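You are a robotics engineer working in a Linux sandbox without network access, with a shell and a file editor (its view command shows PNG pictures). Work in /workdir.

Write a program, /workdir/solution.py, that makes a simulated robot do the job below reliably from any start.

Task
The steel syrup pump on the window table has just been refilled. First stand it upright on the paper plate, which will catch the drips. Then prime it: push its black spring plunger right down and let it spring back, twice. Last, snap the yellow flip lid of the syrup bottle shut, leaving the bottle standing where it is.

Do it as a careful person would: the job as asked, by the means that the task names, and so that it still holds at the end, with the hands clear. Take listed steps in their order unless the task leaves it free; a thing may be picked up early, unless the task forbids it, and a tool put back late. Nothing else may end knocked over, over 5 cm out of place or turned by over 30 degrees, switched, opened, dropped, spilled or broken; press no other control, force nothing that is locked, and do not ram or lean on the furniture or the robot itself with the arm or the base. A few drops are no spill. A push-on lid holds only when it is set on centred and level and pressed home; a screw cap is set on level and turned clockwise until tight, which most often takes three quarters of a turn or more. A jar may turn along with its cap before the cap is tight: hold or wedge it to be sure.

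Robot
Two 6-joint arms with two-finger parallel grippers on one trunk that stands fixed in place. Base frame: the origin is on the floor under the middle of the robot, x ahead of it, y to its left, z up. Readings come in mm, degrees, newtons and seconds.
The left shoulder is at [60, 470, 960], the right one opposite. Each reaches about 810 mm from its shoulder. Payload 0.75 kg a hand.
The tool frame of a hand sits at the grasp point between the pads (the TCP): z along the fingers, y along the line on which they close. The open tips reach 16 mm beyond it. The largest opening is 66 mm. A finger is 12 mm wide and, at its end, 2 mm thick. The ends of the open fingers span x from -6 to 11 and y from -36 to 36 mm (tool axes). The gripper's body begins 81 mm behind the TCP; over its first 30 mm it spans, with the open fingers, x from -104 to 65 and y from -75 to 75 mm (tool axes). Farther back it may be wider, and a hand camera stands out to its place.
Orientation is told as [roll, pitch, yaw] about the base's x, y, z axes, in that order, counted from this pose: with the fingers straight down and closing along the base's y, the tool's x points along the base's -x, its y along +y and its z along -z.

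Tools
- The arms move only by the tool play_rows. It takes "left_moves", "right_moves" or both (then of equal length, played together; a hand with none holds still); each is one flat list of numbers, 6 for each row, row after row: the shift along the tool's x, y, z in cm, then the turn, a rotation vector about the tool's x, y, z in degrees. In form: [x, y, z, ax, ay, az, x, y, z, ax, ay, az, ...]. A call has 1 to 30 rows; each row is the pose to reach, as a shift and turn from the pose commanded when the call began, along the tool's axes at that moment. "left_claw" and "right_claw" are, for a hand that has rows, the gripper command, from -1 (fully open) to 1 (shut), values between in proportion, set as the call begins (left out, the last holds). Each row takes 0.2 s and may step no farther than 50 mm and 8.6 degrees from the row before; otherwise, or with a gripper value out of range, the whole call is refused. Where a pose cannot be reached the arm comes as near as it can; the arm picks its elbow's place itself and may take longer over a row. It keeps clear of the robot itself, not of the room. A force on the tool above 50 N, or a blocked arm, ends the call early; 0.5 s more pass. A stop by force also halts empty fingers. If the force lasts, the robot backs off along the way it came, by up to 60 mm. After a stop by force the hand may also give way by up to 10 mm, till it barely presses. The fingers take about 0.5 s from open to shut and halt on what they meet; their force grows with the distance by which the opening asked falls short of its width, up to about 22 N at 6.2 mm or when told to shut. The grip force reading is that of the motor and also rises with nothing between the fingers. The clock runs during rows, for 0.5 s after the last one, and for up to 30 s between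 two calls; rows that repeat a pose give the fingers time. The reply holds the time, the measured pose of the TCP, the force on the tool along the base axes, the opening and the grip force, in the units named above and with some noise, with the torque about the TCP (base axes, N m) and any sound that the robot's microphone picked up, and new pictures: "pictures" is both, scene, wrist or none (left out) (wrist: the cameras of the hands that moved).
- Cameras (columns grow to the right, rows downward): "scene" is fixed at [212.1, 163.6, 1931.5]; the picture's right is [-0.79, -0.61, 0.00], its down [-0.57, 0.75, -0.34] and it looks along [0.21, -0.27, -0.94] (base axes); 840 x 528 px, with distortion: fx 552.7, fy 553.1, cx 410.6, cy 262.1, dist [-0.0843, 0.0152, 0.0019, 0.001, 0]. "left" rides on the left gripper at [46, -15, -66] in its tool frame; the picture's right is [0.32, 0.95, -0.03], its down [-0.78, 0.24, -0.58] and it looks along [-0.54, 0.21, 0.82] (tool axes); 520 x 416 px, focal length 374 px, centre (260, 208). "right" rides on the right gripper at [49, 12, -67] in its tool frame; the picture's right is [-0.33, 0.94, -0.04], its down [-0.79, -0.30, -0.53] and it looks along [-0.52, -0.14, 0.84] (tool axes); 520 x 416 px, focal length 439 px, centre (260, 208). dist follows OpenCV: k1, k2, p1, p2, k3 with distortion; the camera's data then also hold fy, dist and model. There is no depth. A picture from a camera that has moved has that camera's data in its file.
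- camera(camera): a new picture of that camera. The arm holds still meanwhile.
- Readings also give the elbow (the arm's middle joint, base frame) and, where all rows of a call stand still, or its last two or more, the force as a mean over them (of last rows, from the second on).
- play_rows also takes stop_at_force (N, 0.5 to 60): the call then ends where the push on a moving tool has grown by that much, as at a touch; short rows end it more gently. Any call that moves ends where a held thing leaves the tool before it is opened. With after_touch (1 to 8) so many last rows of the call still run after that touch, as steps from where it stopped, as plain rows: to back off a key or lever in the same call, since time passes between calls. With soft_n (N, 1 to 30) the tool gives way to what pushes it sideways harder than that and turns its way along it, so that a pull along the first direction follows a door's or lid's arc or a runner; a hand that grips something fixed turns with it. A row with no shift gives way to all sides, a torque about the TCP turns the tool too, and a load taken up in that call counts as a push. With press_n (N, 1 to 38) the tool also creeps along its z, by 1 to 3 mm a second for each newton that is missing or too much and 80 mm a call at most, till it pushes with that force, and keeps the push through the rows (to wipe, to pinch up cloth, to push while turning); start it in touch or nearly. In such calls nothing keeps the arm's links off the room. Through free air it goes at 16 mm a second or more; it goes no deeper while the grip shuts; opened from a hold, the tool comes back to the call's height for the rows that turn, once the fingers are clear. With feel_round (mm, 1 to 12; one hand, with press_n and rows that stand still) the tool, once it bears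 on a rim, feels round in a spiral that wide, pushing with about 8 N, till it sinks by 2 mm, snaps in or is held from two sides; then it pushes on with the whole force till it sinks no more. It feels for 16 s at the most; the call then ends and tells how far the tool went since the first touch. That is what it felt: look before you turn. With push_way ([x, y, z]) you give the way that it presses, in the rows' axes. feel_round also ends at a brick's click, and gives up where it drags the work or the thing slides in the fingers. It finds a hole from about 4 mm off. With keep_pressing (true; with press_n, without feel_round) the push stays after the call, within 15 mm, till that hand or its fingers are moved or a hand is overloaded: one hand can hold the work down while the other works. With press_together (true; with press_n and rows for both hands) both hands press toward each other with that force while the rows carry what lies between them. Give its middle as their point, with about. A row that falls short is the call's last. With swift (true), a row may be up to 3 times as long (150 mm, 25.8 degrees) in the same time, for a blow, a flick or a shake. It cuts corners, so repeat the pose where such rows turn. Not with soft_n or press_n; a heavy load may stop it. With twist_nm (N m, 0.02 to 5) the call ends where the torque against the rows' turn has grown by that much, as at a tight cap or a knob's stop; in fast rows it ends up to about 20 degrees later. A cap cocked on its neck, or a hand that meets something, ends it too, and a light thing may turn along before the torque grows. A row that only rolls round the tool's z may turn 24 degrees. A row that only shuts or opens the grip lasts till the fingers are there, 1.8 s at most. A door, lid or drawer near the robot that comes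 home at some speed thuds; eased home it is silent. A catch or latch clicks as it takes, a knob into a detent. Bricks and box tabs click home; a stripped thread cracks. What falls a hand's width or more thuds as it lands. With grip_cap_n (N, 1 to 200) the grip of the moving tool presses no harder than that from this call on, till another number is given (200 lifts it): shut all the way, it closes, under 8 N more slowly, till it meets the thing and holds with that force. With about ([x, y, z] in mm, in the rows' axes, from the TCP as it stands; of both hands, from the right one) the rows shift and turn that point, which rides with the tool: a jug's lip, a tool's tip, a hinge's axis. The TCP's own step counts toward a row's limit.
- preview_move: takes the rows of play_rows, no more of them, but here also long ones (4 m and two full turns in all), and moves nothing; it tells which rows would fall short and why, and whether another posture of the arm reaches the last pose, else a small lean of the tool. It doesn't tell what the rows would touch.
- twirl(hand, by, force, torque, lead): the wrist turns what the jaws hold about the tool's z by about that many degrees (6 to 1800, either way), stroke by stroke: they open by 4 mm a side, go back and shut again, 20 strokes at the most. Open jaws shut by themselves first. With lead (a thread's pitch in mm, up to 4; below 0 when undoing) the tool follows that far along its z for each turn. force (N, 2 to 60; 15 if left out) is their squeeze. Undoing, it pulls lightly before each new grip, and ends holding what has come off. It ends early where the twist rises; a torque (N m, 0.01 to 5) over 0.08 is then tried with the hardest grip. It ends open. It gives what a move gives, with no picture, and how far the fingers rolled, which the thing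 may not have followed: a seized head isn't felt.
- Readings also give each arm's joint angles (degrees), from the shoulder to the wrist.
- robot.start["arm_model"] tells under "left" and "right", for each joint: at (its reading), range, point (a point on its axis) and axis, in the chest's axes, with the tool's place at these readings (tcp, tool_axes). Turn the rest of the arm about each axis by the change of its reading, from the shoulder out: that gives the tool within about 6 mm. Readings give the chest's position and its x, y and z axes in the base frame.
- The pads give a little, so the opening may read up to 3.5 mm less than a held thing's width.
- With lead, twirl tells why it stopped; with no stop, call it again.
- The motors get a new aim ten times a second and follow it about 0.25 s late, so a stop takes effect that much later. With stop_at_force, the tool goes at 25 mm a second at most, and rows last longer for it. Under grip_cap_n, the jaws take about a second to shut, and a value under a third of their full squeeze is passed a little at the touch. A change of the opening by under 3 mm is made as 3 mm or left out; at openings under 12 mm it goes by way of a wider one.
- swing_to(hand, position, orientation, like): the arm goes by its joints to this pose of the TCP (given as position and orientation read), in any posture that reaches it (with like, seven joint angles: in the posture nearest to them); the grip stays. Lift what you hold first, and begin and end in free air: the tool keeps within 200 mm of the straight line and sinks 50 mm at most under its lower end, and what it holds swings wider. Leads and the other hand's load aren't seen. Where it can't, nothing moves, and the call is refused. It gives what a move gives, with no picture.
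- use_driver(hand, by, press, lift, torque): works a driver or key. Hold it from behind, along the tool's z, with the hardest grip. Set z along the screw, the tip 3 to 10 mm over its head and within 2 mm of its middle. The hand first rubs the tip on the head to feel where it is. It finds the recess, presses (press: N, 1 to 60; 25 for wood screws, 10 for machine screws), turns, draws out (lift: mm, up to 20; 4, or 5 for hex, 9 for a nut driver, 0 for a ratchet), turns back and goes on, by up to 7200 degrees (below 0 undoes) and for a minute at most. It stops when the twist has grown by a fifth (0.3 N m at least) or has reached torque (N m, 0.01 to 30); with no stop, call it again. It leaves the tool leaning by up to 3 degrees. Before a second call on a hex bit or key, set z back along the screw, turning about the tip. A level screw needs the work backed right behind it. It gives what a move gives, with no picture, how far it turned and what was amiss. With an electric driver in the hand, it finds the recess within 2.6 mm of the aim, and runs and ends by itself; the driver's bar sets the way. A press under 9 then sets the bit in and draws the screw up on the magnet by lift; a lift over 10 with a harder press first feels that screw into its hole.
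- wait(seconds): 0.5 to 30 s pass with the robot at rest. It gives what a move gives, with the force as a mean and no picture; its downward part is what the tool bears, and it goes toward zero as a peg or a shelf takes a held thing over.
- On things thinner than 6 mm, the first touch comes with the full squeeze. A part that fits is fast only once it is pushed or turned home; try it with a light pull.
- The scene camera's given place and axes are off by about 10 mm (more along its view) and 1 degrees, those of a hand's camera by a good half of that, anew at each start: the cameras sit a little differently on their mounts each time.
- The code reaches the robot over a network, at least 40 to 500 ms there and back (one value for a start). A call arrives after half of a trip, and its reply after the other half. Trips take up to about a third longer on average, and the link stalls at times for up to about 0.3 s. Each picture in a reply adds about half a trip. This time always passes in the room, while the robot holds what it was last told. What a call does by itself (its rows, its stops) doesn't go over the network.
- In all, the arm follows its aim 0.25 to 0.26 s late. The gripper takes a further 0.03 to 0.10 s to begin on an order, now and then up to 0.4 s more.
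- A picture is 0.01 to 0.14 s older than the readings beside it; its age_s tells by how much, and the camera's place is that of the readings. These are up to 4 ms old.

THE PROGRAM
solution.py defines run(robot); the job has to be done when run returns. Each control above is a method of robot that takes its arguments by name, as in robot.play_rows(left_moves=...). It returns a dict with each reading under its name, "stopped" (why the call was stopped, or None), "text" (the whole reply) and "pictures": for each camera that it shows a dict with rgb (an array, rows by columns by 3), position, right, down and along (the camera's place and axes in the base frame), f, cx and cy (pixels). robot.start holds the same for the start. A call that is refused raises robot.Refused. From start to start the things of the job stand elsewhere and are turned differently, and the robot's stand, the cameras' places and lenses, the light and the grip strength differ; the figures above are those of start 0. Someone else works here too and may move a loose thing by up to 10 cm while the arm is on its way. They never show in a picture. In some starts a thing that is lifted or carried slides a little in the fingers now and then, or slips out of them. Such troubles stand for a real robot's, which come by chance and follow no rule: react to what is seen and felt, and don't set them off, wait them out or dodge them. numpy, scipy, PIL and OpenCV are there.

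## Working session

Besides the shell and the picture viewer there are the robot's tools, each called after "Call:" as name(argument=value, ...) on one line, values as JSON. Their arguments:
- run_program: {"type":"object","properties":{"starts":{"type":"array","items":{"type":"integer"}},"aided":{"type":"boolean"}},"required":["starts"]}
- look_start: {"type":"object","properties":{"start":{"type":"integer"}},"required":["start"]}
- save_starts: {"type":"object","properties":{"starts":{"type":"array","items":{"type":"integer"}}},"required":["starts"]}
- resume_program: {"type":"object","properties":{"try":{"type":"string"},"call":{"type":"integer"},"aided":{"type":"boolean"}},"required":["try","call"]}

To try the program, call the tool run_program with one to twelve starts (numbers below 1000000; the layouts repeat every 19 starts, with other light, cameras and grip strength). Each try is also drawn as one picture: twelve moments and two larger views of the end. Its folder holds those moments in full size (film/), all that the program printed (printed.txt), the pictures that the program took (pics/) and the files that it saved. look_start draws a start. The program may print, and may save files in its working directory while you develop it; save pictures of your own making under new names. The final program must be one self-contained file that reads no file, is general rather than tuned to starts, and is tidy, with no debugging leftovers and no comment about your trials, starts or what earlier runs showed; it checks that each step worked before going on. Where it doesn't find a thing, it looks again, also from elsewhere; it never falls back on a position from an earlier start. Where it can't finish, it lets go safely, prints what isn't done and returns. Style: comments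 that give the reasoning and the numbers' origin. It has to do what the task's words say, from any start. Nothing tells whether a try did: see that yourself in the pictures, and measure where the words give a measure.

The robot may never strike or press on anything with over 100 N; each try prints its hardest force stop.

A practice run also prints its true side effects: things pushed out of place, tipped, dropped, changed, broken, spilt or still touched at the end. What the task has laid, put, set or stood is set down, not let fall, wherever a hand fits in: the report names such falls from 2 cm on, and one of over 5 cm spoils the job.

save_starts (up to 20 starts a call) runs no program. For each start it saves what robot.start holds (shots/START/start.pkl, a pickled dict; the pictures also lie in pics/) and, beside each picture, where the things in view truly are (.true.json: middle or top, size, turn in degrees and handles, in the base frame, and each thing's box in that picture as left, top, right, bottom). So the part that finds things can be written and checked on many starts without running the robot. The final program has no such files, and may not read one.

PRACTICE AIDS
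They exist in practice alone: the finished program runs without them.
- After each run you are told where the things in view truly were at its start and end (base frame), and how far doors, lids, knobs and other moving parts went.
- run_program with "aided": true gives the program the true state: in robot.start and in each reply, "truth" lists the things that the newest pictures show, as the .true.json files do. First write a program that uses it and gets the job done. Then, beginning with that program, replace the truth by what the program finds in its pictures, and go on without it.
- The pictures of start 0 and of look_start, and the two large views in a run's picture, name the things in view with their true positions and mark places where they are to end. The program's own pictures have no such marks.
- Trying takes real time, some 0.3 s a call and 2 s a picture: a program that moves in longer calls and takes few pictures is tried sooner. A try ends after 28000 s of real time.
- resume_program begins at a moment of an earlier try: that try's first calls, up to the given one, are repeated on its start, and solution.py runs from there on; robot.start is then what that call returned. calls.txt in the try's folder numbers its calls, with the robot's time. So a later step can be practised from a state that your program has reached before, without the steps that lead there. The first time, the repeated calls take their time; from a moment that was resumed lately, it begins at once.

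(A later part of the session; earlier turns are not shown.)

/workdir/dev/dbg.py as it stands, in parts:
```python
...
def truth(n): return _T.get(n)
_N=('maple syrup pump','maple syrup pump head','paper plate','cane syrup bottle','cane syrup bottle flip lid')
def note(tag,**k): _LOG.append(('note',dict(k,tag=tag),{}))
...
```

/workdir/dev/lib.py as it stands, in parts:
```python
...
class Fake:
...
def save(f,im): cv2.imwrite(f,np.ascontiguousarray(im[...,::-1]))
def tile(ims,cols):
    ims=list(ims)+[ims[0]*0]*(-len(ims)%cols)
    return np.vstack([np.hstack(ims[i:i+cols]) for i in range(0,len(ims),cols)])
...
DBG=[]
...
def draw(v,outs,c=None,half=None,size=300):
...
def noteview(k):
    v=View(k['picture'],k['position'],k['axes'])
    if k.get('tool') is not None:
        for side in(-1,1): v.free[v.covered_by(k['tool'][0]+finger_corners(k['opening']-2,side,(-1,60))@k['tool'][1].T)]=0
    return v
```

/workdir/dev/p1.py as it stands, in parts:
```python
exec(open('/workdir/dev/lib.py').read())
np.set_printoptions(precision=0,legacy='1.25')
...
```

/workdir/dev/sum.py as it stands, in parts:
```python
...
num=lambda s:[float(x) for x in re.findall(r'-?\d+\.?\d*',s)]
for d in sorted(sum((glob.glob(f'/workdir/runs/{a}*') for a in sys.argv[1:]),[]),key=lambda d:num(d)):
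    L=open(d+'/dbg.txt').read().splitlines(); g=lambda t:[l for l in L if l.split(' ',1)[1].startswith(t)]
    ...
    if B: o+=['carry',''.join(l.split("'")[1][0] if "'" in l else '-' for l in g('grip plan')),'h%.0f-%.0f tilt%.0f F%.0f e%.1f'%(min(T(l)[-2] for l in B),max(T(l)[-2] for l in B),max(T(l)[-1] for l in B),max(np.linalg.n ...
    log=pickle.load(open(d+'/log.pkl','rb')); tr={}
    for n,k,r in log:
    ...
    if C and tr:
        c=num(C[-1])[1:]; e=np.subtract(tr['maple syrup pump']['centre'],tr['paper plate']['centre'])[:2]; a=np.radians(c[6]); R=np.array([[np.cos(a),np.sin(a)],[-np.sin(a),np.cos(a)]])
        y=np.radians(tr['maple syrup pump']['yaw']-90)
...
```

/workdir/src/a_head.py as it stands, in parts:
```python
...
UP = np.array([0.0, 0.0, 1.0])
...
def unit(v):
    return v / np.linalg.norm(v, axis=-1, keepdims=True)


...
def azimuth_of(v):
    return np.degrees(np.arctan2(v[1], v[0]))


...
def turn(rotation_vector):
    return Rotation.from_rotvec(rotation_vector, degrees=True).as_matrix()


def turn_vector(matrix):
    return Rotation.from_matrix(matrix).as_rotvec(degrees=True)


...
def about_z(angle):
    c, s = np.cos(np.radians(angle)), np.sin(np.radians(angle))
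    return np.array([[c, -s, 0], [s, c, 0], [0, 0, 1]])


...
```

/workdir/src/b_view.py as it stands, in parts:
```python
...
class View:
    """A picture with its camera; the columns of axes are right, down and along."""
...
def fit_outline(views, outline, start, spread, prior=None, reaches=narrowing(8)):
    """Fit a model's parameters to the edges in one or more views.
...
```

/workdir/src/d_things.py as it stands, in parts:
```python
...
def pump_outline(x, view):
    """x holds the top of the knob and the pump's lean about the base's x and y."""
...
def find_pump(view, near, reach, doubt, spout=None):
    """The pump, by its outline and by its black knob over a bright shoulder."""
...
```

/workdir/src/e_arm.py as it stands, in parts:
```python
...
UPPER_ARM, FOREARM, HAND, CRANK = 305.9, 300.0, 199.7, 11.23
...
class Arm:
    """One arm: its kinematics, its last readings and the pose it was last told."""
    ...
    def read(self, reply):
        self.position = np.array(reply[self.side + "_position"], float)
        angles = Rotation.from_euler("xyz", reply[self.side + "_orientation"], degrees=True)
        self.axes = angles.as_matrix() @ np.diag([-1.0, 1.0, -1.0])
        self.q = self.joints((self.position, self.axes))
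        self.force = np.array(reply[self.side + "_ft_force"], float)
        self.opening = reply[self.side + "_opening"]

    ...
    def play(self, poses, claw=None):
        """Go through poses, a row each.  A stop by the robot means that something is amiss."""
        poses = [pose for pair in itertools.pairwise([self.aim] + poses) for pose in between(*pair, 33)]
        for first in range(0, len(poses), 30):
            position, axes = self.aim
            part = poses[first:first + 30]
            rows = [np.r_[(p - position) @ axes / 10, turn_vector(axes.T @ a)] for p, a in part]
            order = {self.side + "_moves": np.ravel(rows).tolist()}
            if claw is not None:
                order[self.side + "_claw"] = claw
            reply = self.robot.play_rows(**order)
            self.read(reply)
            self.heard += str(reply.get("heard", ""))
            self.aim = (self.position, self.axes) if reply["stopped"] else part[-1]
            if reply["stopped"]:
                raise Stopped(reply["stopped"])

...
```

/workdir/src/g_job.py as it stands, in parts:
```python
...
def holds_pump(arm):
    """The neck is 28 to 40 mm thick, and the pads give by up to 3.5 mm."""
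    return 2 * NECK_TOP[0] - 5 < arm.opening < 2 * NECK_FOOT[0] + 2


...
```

View /workdir/runs/018_start3/film.png

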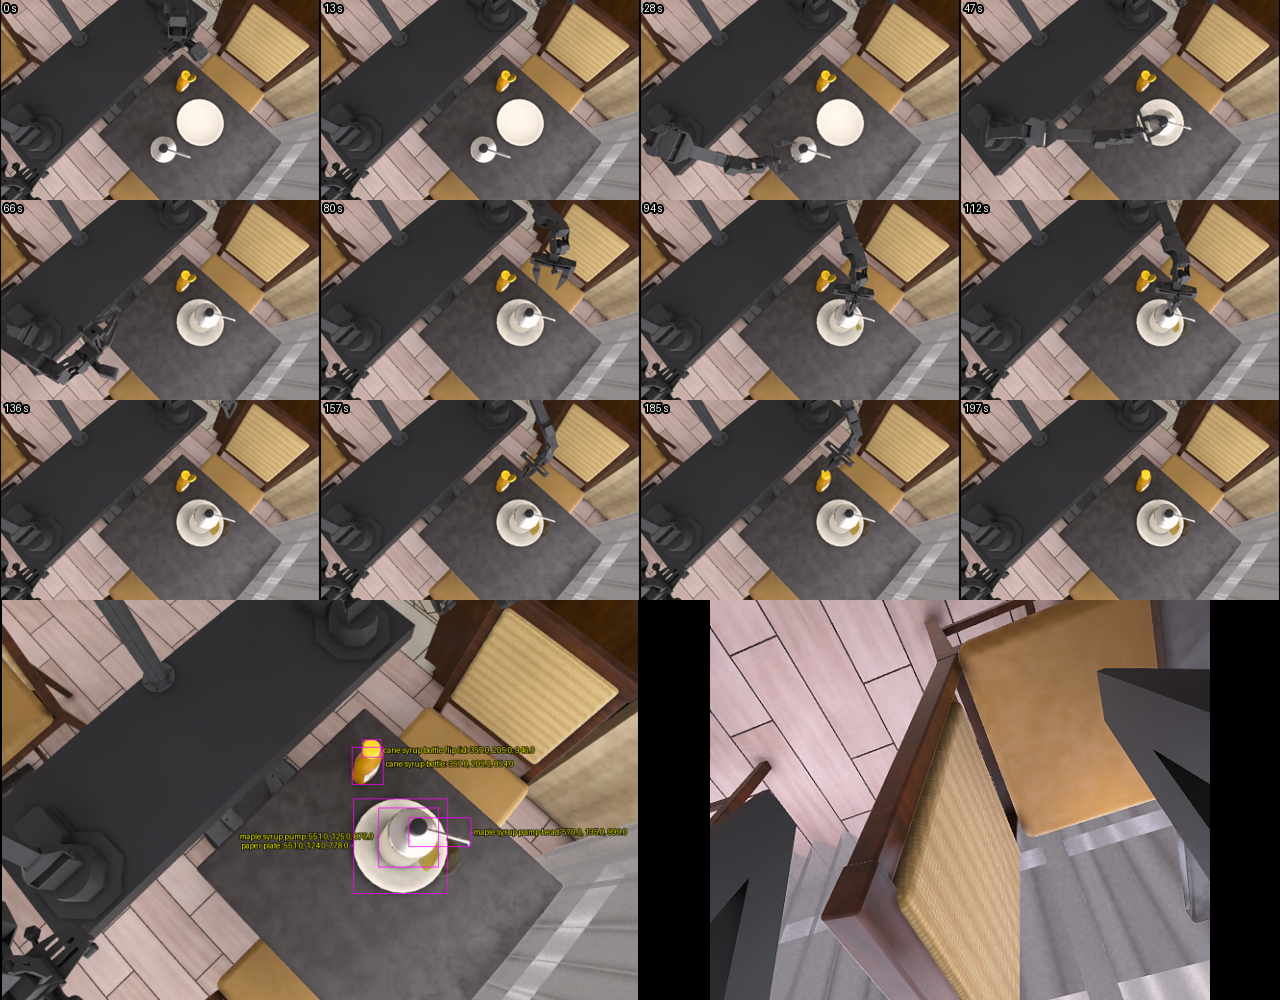

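```bash
cd /workdir && cat > dev/t1.py <<'E'
exec(open('/workdir/dev/lib.py').read())
ims=[]
for d in sorted(sum((glob.glob(f'/workdir/runs/{a}*') for a in sys.argv[1:]),[])):
    L=pickle.load(open(d+'/log.pkl','rb')); arms={s:Arm(Fake(L[0][2]),s) for s in('left','right')}; o=[]; held=False
    for n,k,r in L:
        if n=='note' and k['tag']=='scene' and held:
            v=noteview(k); ims.append(draw(v,[],np.array(k['truth']['maple syrup pump']['centre'])-40*UP,150,300))
        if n!='play_rows': continue
        s='left' if 'left_moves' in k else 'right'; a=arms[s]; a.read(r); held=holds_pump(a)
        if not held: continue
        T={t['name']:t for t in r['truth']}; ax=unit(np.subtract(T['maple syrup pump']['centre'],T['maple syrup pump head']['handles'][0]))
        az=azimuth_of(a.axes[:,2]); l=np.degrees(ax@about_z(az))
        o.append('%.0f/%.0f:%.0f,%.0f'%(a.opening,-np.degrees(np.arcsin(a.axes[2,2])),l[0],l[1]))
    print(d[-9:],*o)
save('/workdir/pics/t1.png',tile(ims[:10],5))
E
python dev/t1.py 015 017 018
```

```text
15_start0 31/12:0,0 27/-2:2,0 27/-2:-2,-1 27/-1:-2,-0 27/-1:-3,-1 27/-1:-3,-0 27/-1:-2,-0 27/-1:-3,-1 27/-1:-2,-0 27/1:-4,0 27/0:-4,0
17_start1 33/12:0,0 32/-1:5,-0 32/-2:6,1 32/-2:6,-0 30/-2:2,1 30/-2:2,1 30/-3:3,2 30/-2:2,1 30/-3:3,1 30/-3:3,1 30/-3:3,0 30/-3:1,-1
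17_start8 32/12:0,0 32/-1:3,-0 32/-2:4,-0 32/-1:4,0 32/-1:4,0 32/-2:4,0 32/-2:4,0 32/-2:4,0 32/-1:3,0 32/0:2,0
8_start10 33/12:0,0 26/2:-1,-0 26/-2:-0,-0 26/-1:-1,-0 26/-2:-1,-1 26/-1:-1,-0 26/-1:-1,-0 26/-1:-1,-0 26/-1:-1,-0 26/1:-3,0 26/0:-2,1 26/0:-2,1
18_start2 32/12:0,0 32/1:3,1 32/-0:3,2 32/0:3,2 32/-0:4,2 32/-1:4,2 32/-1:5,3 32/-2:5,3 32/-2:5,2 32/-2:6,2 32/-2:5,1 32/-2:5,1 31/-2:4,1
18_start3 34/12:0,0 33/2:6,1 33/0:7,1 33/1:7,2 33/0:7,2 33/-0:7,1 33/-1:8,2 32/-2:6,2 32/-3:6,2 32/-1:5,2 31/-1:5,2 31/-1:5,1
18_start4 32/12:-0,-0 26/1:-1,2 26/-2:-0,3 26/-2:-1,3 26/-2:-3,4 26/-2:-3,3 26/-2:-2,3 26/-2:-2,3 26/-1:-2,4 26/-2:-2,3 26/-2:-2,3 26/-2:-2,3 26/-2:-2,3 26/-0:-4,3 26/-0:-4,2 26/-0:-3,1
18_start5 32/12:0,0 32/1:4,0 32/0:5,-0 32/1:4,-1 32/0:5,-0 32/-0:5,-1 32/-1:6,-1 32/-1:7,-1 32/-1:7,-0 32/0:5,0 32/0:5,0 32/0:5,0
18_start6
18_start7 34/12:0,0 34/1:10,2 34/1:10,1 34/2:9,1 34/2:9,0 34/3:8,0 34/4:8,0 34/4:8,-0 34/5:7,-1 34/5:6,-0 34/5:6,-1 34/7:5,-1 34/6:5,-1 34/6:4,-1
18_start9 32/12:0,0 27/1:-1,3 26/-2:-1,4 26/-2:-2,4 26/-1:-3,4 26/-1:-3,4 26/-1:-3,4 26/-1:-3,4 26/-1:-2,4 26/-2:-2,4 26/0:-4,4 26/0:-4,3 26/0:-3,3
```

View /workdir/pics/t1.png

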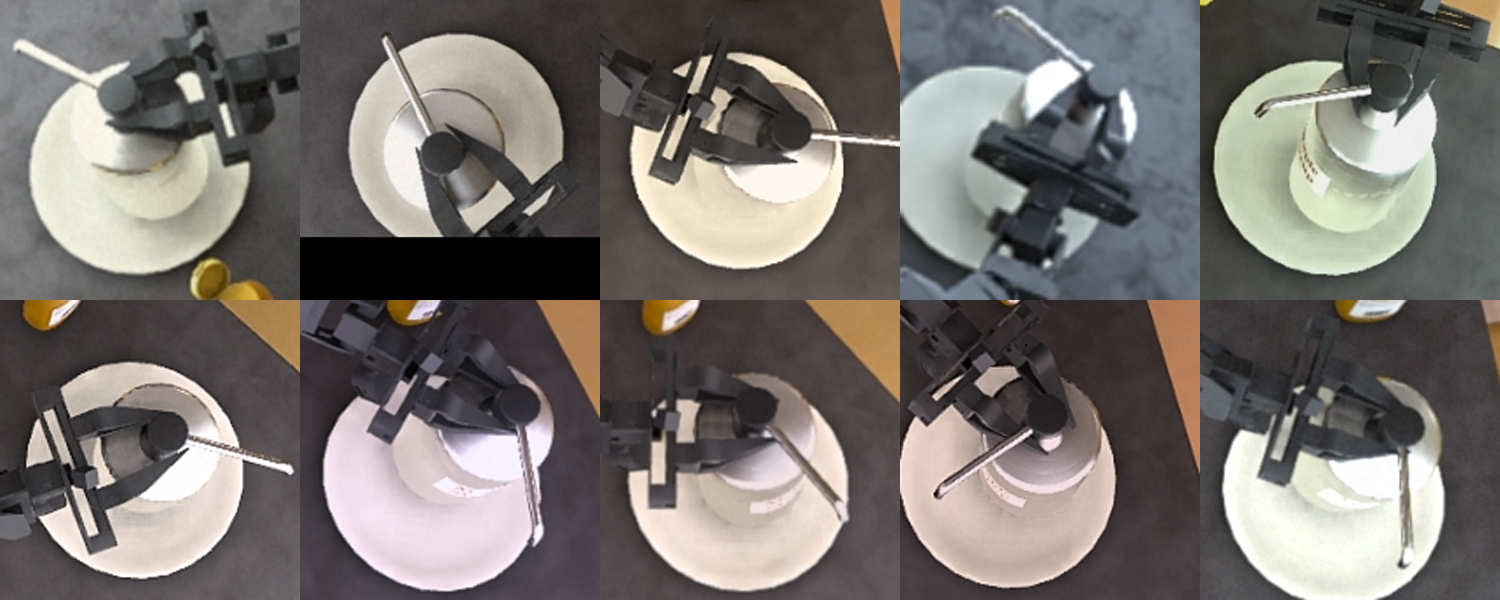

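```bash
cd /workdir && cat > dev/v7.py <<'E'
# find_pump on all hand views that aim at the pump
exec(open('/workdir/dev/lib.py').read())
import time
ims=[]; rng=np.random.default_rng(0); n=0; Q=[]
for d in sorted(sum((glob.glob(f'/workdir/runs/{a}*') for a in sys.argv[1:]),[])):
    L=pickle.load(open(d+'/log.pkl','rb')); shown=0
    for k in [k for n,k,o in L if n=='note' and k['tag']=='hand']:
        h=k['truth']['maple syrup pump head']
        if not h: continue
        top=np.array(h['handles'][0]); v=noteview(k); dist=np.linalg.norm(v.position-top)
        if unit(top-30*UP-v.position)@v.axes[:,2]<.95 or not 95<dist<300: continue
        reach=70 if dist>180 else 20
        DBG.clear(); r=find_pump(v,top+rng.uniform(-1,1,3)*[.4,.4,.25]*reach,reach,reach/5,0); n+=1
        _,x,q,s=DBG[-1][:4]; e=x[:3]-top; Q.append((q,s))
        if r is None or np.abs(e).max()>13 or q<.62 or q+s<1.08:
            print(d[-11:],k['t'],round(dist),e,x[3:],'%.2f %.2f'%(q,s),r is not None)
            if shown<2: P,_,seen=pump_outline(x,v); ims.append(draw(v,[P[seen]],size=390)); shown+=1
print(n,np.percentile(Q,[0,10,50,90],axis=0).T)
if ims: save('/workdir/pics/v7.png',tile(ims[:12],min(4,len(ims))))
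E
python dev/v7.py 015 017 018
```

```text
/017_start8 83.3 230 [ -3.45   0.55 -13.06] [1.72 1.58] 0.89 0.65 True
/018_start6 44.7 103 [-1.45  4.36 -1.09] [1.63 3.14] 0.66 0.30 False
/018_start6 72.7 104 [-1.14  4.63 -1.2 ] [1.5 3.2] 0.64 0.30 False
/018_start6 100.2 103 [-1.11  4.47 -1.35] [1.49 3.16] 0.70 0.30 False
/018_start6 128.5 105 [-1.56  4.71 -1.08] [1.58 3.07] 0.66 0.30 False
/018_start7 34.1 222 [ -4.8  -17.09 -16.26] [3.78 4.06] 0.78 0.44 True
/018_start7 102.6 120 [-0.14 -6.79 -2.64] [4.05 2.64] 0.65 0.39 True
/018_start7 155.0 114 [ 0.53 -7.81 -0.45] [4.21 2.04] 0.66 0.41 True
/018_start7 182.9 117 [ 0.48 -7.56  0.45] [3.95 1.93] 0.64 0.43 True
/018_start9 100.9 237 [  9.67   7.14 -17.02] [ 6.21 -5.08] 0.85 0.57 True
/018_start9 106.8 108 [ -8.91  -8.28 -14.4 ] [ 4.92 -5.  ] 0.62 0.43 True
/018_start9 131.2 223 [  6.39   5.18 -20.32] [ 6.05 -5.3 ] 0.81 0.56 True
/018_start9 136.5 104 [ -9.03  -7.69 -10.48] [ 3.51 -4.14] 0.45 0.36 False
/018_start9 162.0 216 [11.09  2.03  0.59] [ 2.85 -3.46] 0.54 0.56 True
/018_start9 193.0 232 [  8.61   7.34 -16.29] [ 4.42 -4.94] 0.69 0.61 True
/018_start9 198.7 105 [ -8.49  -7.67 -10.29] [ 3.75 -4.05] 0.52 0.42 False
73 [[0.45 0.65 0.76 0.84]
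 [0.3  0.39 0.52 0.63]]
```

View /workdir/pics/v7.png

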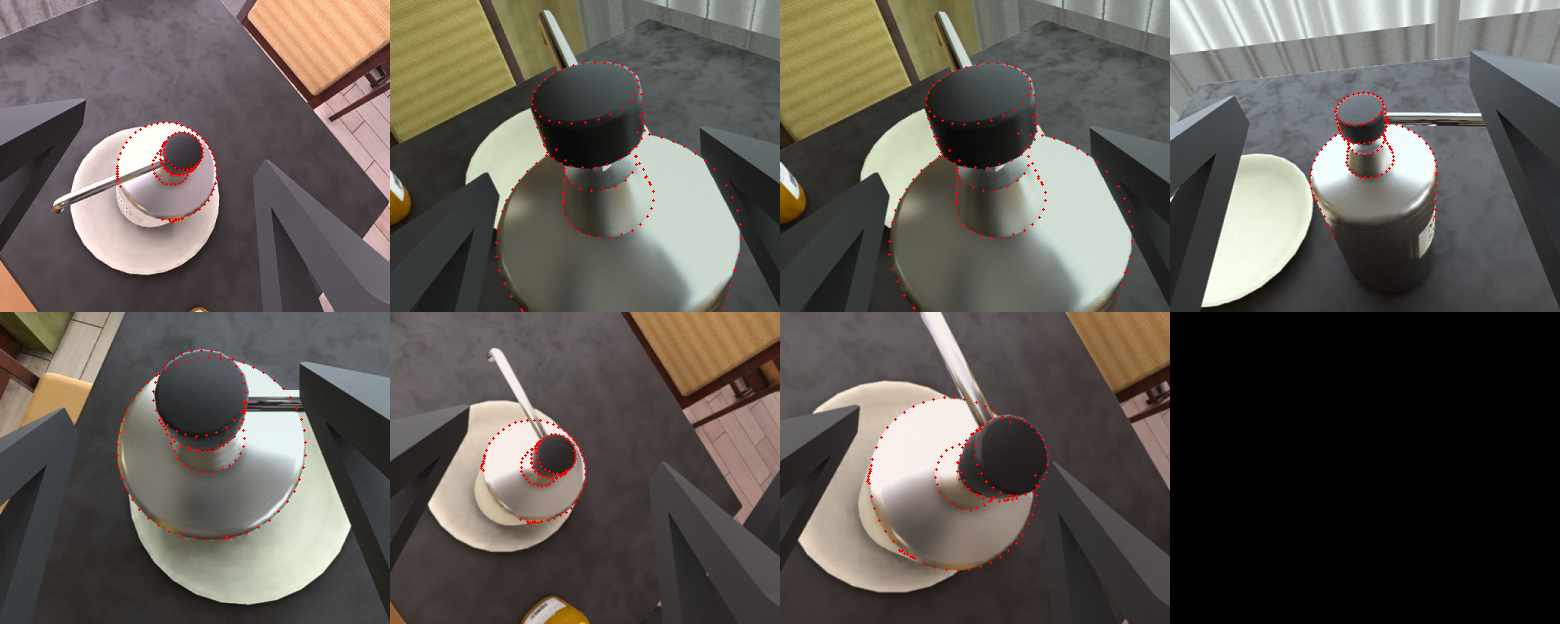

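```bash
cd /workdir && cat > dev/t2.py <<'E'
exec(open('/workdir/dev/lib.py').read())
np.set_printoptions(precision=1,legacy='1.25',floatmode='fixed',sign=' ')
from scipy.optimize import least_squares
for d in sorted(sum((glob.glob(f'/workdir/runs/{a}*') for a in sys.argv[1:]),[])):
    L=pickle.load(open(d+'/log.pkl','rb')); far=None; cnt=0
    for k in [k for n,k,o in L if n=='note' and k['tag']=='hand']:
        h=k['truth']['maple syrup pump head']; top=np.array(h['handles'][0]); v=noteview(k); dist=np.linalg.norm(v.position-top)
        if unit(top-30*UP-v.position)@v.axes[:,2]<.95 or not 95<dist<300: continue
        p,ax=k['tool']
        if dist>180:
            find_pump(v,top,70,14,0); x=DBG[-1][1]; x,q=fit_outline([v],pump_outline,x,[30,30,30,8,8]); far=x,p,q
        elif far and cnt<2:
            R=turn([far[0][3],far[0][4],0]).T
            v2=View(v.picture,p+R@(v.position-p),R@v.axes); v2.free=v.free; find_pump(v2,far[1]+R@(far[0][:3]-far[1]),25,6,0); x,q,s=DBG[-1][1:4]
            m1=R@(far[0][:3]-far[1]); m2=x[:3]-p
            r=least_squares(lambda u:np.r_[u[:3]+about_z(u[3])@m1+far[1]-top,u[:3]+about_z(u[3])@m2+p-top],np.zeros(4)); u=r.x; E=about_z(u[3])@R
            print(d[-8:],k['side'][0],'rot(tool)',turn_vector(E)@ax,'tcp',u[:3]@ax,'wrist',(u[:3]-(E-np.eye(3))@ax[:,2]*HAND)@ax,'res %.1f'%np.linalg.norm(r.fun),'lean2',x[3:],'q %.2f %.2f %.2f'%(far[2],q,s)); far=None; cnt+=1
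E
python dev/t2.py 015 017 018
```

```text
5_start0 r rot(tool) [-1.1 -0.2 -0.2] tcp [-5.2 -2.8 -2.9] wrist [-4.4 -6.6 -2.8] res 1.6 lean2 [ 0.5 -0.3] q 0.84 0.74 0.46
5_start0 r rot(tool) [-0.8 -0.4 -0.1] tcp [ 3.4 -6.2 -3.8] wrist [ 4.7 -9.1 -3.8] res 2.5 lean2 [-0.6  0.6] q 0.82 0.81 0.45
7_start1 l rot(tool) [ 0.4  0.4  2.7] tcp [-1.0 -0.6 -3.0] wrist [-2.3  0.8 -3.0] res 1.2 lean2 [-0.2 -0.3] q 0.80 0.73 0.47
7_start1 l rot(tool) [ 1.0 -0.1 -0.1] tcp [-0.3  2.5 -1.6] wrist [-0.0  5.9 -1.6] res 2.9 lean2 [-0.6 -0.8] q 0.83 0.72 0.59
7_start8 r rot(tool) [ 0.7  1.0  0.2] tcp [-1.4 -0.5 -0.9] wrist [-4.8  2.1 -0.9] res 1.9 lean2 [ 0.1 -0.1] q 0.84 0.73 0.45
7_start8 l rot(tool) [-1.7  2.4  1.5] tcp [ 5.2 -5.0 -8.3] wrist [ -3.2 -11.1  -8.0] res 2.5 lean2 [-0.7 -0.0] q 0.89 0.74 0.55
8_start2 l rot(tool) [ 1.5 -0.2  4.4] tcp [-2.0  2.7 -3.0] wrist [-1.3  7.9 -2.9] res 2.2 lean2 [-0.2 -0.2] q 0.79 0.70 0.43
8_start2 l rot(tool) [-0.2  0.6  3.7] tcp [ 1.3  5.4 -5.2] wrist [-0.9  4.7 -5.1] res 1.2 lean2 [ 0.3  0.0] q 0.84 0.79 0.61
8_start3 r rot(tool) [ 3.9  2.6  1.6] tcp [ 5.8  9.4  1.7] wrist [-3.2 22.7  2.3] res 2.7 lean2 [-0.2  0.1] q 0.76 0.73 0.42
8_start3 l rot(tool) [ 2.2 -2.1  3.4] tcp [-2.0  3.5  4.9] wrist [  4.9  11.5   5.2] res 1.6 lean2 [-0.2 -0.5] q 0.81 0.73 0.62
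8_start4 r rot(tool) [-2.8  0.1  4.2] tcp [ 1.2  4.9  3.7] wrist [ 1.2 -4.9  4.0] res 1.2 lean2 [ 0.2  0.6] q 0.84 0.73 0.49
8_start4 l rot(tool) [-1.8 -1.4 -0.9] tcp [-2.3 -3.8  0.4] wrist [  2.6 -10.1   0.5] res 0.5 lean2 [ 0.5 -0.1] q 0.79 0.72 0.63
8_start5 r rot(tool) [ 2.5  1.5  1.3] tcp [ 1.5 -0.5  2.6] wrist [-3.8  8.0  2.9] res 2.4 lean2 [-0.0  0.2] q 0.78 0.72 0.49
8_start5 r rot(tool) [-1.1 -1.8  0.8] tcp [-1.2  4.4  3.3] wrist [ 5.0  0.6  3.4] res 1.4 lean2 [-0.4  0.8] q 0.76 0.75 0.51
8_start6 r rot(tool) [-0.0  1.5 -3.5] tcp [-0.3  5.6 -4.2] wrist [-5.4  5.8 -4.2] res 2.9 lean2 [ 0.8 -0.4] q 0.81 0.69 0.33
8_start6 r rot(tool) [ 0.2  1.4 -3.5] tcp [-0.1  5.4 -4.5] wrist [-5.1  6.2 -4.4] res 2.5 lean2 [ 0.6 -0.4] q 0.81 0.65 0.37
8_start7 r rot(tool) [-4.0  1.1 -3.7] tcp [  2.3 -10.3  -0.7] wrist [ -2.1 -24.2  -0.1] res 1.4 lean2 [ 0.1  0.2] q 0.87 0.76 0.38
8_start7 r rot(tool) [-6.3  0.3 -1.9] tcp [  3.7 -12.4   0.4] wrist [  2.4 -34.4   1.7] res 1.4 lean2 [-0.3  0.5] q 0.86 0.84 0.39
8_start9 r rot(tool) [-0.5 -0.4  4.7] tcp [-6.1 -6.0 -0.3] wrist [-4.6 -7.6 -0.3] res 1.3 lean2 [ 0.4 -0.2] q 0.80 0.75 0.43
8_start9 l rot(tool) [-16.1   1.4   2.1] tcp [ 11.9 -22.9  -4.7] wrist [  8.1 -78.4   3.2] res 0.4 lean2 [ 0.9 -0.6] q 0.85 0.72 0.59
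```

```bash
cd /workdir && for s in 2 4; do sed -n '/lid plan/,$p' runs/018_start$s/dbg.txt | grep -E 'press|click|Lseen' | tail -n +2 | cut -c1-135; done; python - <<'E'
import pickle
L=pickle.load(open('runs/018_start5/log.pkl','rb'))
for n,k,o in L:
    if 143<o.get('time_s',0)<145: print([round(x,1) for x in k['right_moves']],o['right_position'],o['right_ft_force'],o['stopped'])
E
```

```text
172.1 Lseen [372.6 265.6 930.0] p [386.6 304.9 994.9] e [-0.41 0.71 -0.01 -0.26] F [-13 -2 -1] 66.1 | 23.7 [377.0 269.0] 928.0 0 -95.0
178.1 press 29.57 [0.0 0.0] p [368.2 276.5 965.6] e [-0.57 -0.06 0.26 0.23] F [-2 0 5] 0.0 | 23.7 [377.0 269.0] 928.0 0 -95.0
179.0 press 22.75 [-1.3 0.3] p [366.9 276.8 958.8] e [-0.31 0.07 -0.14 0.4] F [3 0 5] 0.0 | 17.1 [377.0 269.0] 928.0 0 -95.0
180.0 press 17.18 [-2.0 1.3] p [366.2 277.8 953.3] e [-0.63 0.39 -0.22 0.32] F [2 0 6] 0.0 | 7.1 [377.0 269.0] 928.0 0 -95.0
180.9 press 16.0 [1.8 0.9] p [370.0 277.4 952.1] e [-0.95 0.5 -0.1 0.64] F [-10 1 7] 0.0 | 5.4 [377.0 269.0] 928.0 0 -95.0
181.9 press 15.25 [1.5 -0.4] p [369.7 276.1 951.2] e [-1.36 -0.32 -1.26 0.71] F [8 1 16] 0.0 | 4.8 [375.0 269.0] 929.0 1 -95.0
182.9 press 15.12 [1.8 0.0] p [370.0 276.5 951.1] e [-1.8 0.2 -2.3 0.7] F [-10 0 17] 0.0 | 4.6 [375.0 269.0] 929.0 1 -95.0
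183.8 press 14.89 [1.3 0.0] p [369.5 276.5 950.9] e [-2.4 -0.8 -2.9 0.9] F [2 0 27] 0.0 | 4.0 [375.0 269.0] 929.0 1 -95.0
184.8 press 14.97 [0.9 -0.2] p [369.1 276.3 951.0] e [-3.0 -1.1 -3.4 1.2] F [3 1 34] 0.0 | 3.6 [375.0 269.0] 929.0 1 -95.0
185.7    !! {'heard': 'click'}
185.7 press 13.25 [-0.7 0.1] p [367.5 276.6 949.3] e [-3.5 -1.2 -3.7 1.4] F [0 -1 40] 0.0 | -0.0 [376.0 269.0] 928.0 0 -95.0
192.2 Lseen [373.1 267.3 930.3] p [388.7 308.0 992.6] e [-0.18 0.79 -0.22 0.07] F [-10 -2 -3] 65.7 | -0.0 [377.0 269.0] 928.0 0 -95.0
209.8 Lseen [366.8 199.3 945.9] p [398.1 238.5 1014.9] e [-0.32 0.37 -0.47 0.26] F [-4 0 -1] 66.0 | 37.5 [365.0 198.0] 945.0 0 -91.0
216.0 press 31.63 [0.0 0.0] p [363.4 209.8 983.6] e [-0.59 -0.52 0.35 0.51] F [4 2 7] 0.0 | 37.5 [365.0 198.0] 945.0 0 -91.0
217.2 press 25.31 [-0.6 0.7] p [362.8 210.5 977.3] e [-0.61 -0.3 -0.23 0.49] F [4 0 6] 0.0 | 33.7 [365.0 198.0] 945.0 0 -91.0
218.3 press 18.67 [-0.1 0.7] p [363.3 210.5 970.7] e [-0.41 -0.43 -0.44 0.66] F [2 1 6] 0.0 | 23.4 [365.0 198.0] 945.0 0 -91.0
219.6 press 11.36 [-0.6 1.3] p [362.8 211.1 963.5] e [-0.55 -0.36 -0.23 0.31] F [3 0 6] 0.0 | 8.5 [365.0 198.0] 945.0 0 -91.0
220.8 press 9.69 [-0.6 -0.2] p [362.8 209.6 961.7] e [-1.12 -0.46 -0.55 0.18] F [3 0 10] 0.0 | 5.1 [365.0 198.0] 945.0 0 -91.0
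222.0 press 9.23 [0.6 -1.4] p [364.0 208.4 961.1] e [-1.47 -0.63 -1.66 0.46] F [5 -2 14] 0.0 | 4.9 [365.0 198.0] 945.0 0 -91.0
223.1 press 8.91 [0.8 -1.0] p [364.2 208.8 960.8] e [-1.9 -0.9 -2.8 1.0] F [5 -1 19] 0.0 | 4.5 [365.0 198.0] 945.0 0 -91.0
224.2 press 8.61 [1.5 0.1] p [364.9 209.9 960.5] e [-2.3 -1.2 -3.7 1.4] F [4 -1 25] 0.0 | 4.2 [365.0 198.0] 945.0 0 -91.0
225.4 press 8.39 [1.7 0.1] p [365.1 209.9 960.3] e [-2.7 -1.4 -4.5 1.6] F [9 -1 30] 0.0 | 4.0 [365.0 198.0] 945.0 0 -91.0
226.7 press 8.19 [1.7 0.0] p [365.1 209.8 960.1] e [-3.2 -1.7 -5.3 1.9] F [13 -1 38] 0.0 | 3.7 [365.0 198.0] 945.0 0 -91.0
227.9 press 7.87 [0.9 -0.8] p [364.3 209.0 959.8] e [-3.7 -1.9 -6.1 2.0] F [8 -2 41] 0.0 | 3.4 [365.0 198.0] 945.0 0 -91.0
229.0    !! {'heard': 'click'}
229.0 press 6.69 [-1.5 -1.6] p [361.9 208.2 958.7] e [-4.2 -2.3 -6.3 2.2] F [6 -3 47] 0.0 | -0.0 [365.0 198.0] 945.0 0 -91.0
238.2 Lseen [367.0 199.7 947.3] p [398.0 240.6 1013.6] e [-0.5 0.69 -0.38 0.16] F [-4 -1 -2] 66.0 | -0.0 [365.0 198.0] 945.0 0 -91.0
[-0.5, 0.0, 0.4, -0.1, -0.7, -0.2, -1.1, 0.0, 0.7, -0.3, -1.5, -0.4, -1.1, 0.0, 0.7, -0.3, -1.5, -0.4] [534.9, -11.7, 1010.2] [-0.7, 0.6, 41.7] None
[0.8, 0.0, -0.8, 0.3, 1.1, 0.2, 1.7, 0.1, -1.5, 0.6, 2.2, 0.3, 2.5, 0.1, -2.3, 0.8, 3.3, 0.5, 3.4, 0.1, -3.1, 1.1, 4.4, 0.7, 4.2, 0.1, -3.9, 1.4, 5.5, 0.8, 5.1, 0.2, -4.6, 1.7, 6.6, 1.0, 5.9, 0.2, -5.4, 2.0, 7.7, 1.2, 6.7, 0.2, -6.2, 2.3, 8.8, 1.3, 7.6, 0.3, -6.9, 2.5, 9.9, 1.5, 8.4, 0.3, -7.7, 2.8, 11.1, 1.7, 9.3, 0.3, -8.5, 3.1, 12.2, 1.9, 10.1, 0.4, -9.3, 3.4, 13.3, 2.0, 10.5, 0.4, -9.7, 3.4, 13.2, 2.1, 10.8, 0.5, -10.2, 3.4, 13.2, 2.2, 11.2, 0.5, -10.6, 3.4, 13.1, 2.3, 11.2, 0.5, -10.6, 3.4, 13.1, 2.3] [535.6, -12.4, 1020.8] [-5.3, -8.2, 0.8] stopped in row 4 (right hand): the force on the tool passed its limit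 at 50 N (the readings are from after the stop); the commanded pose is now the measured one
```

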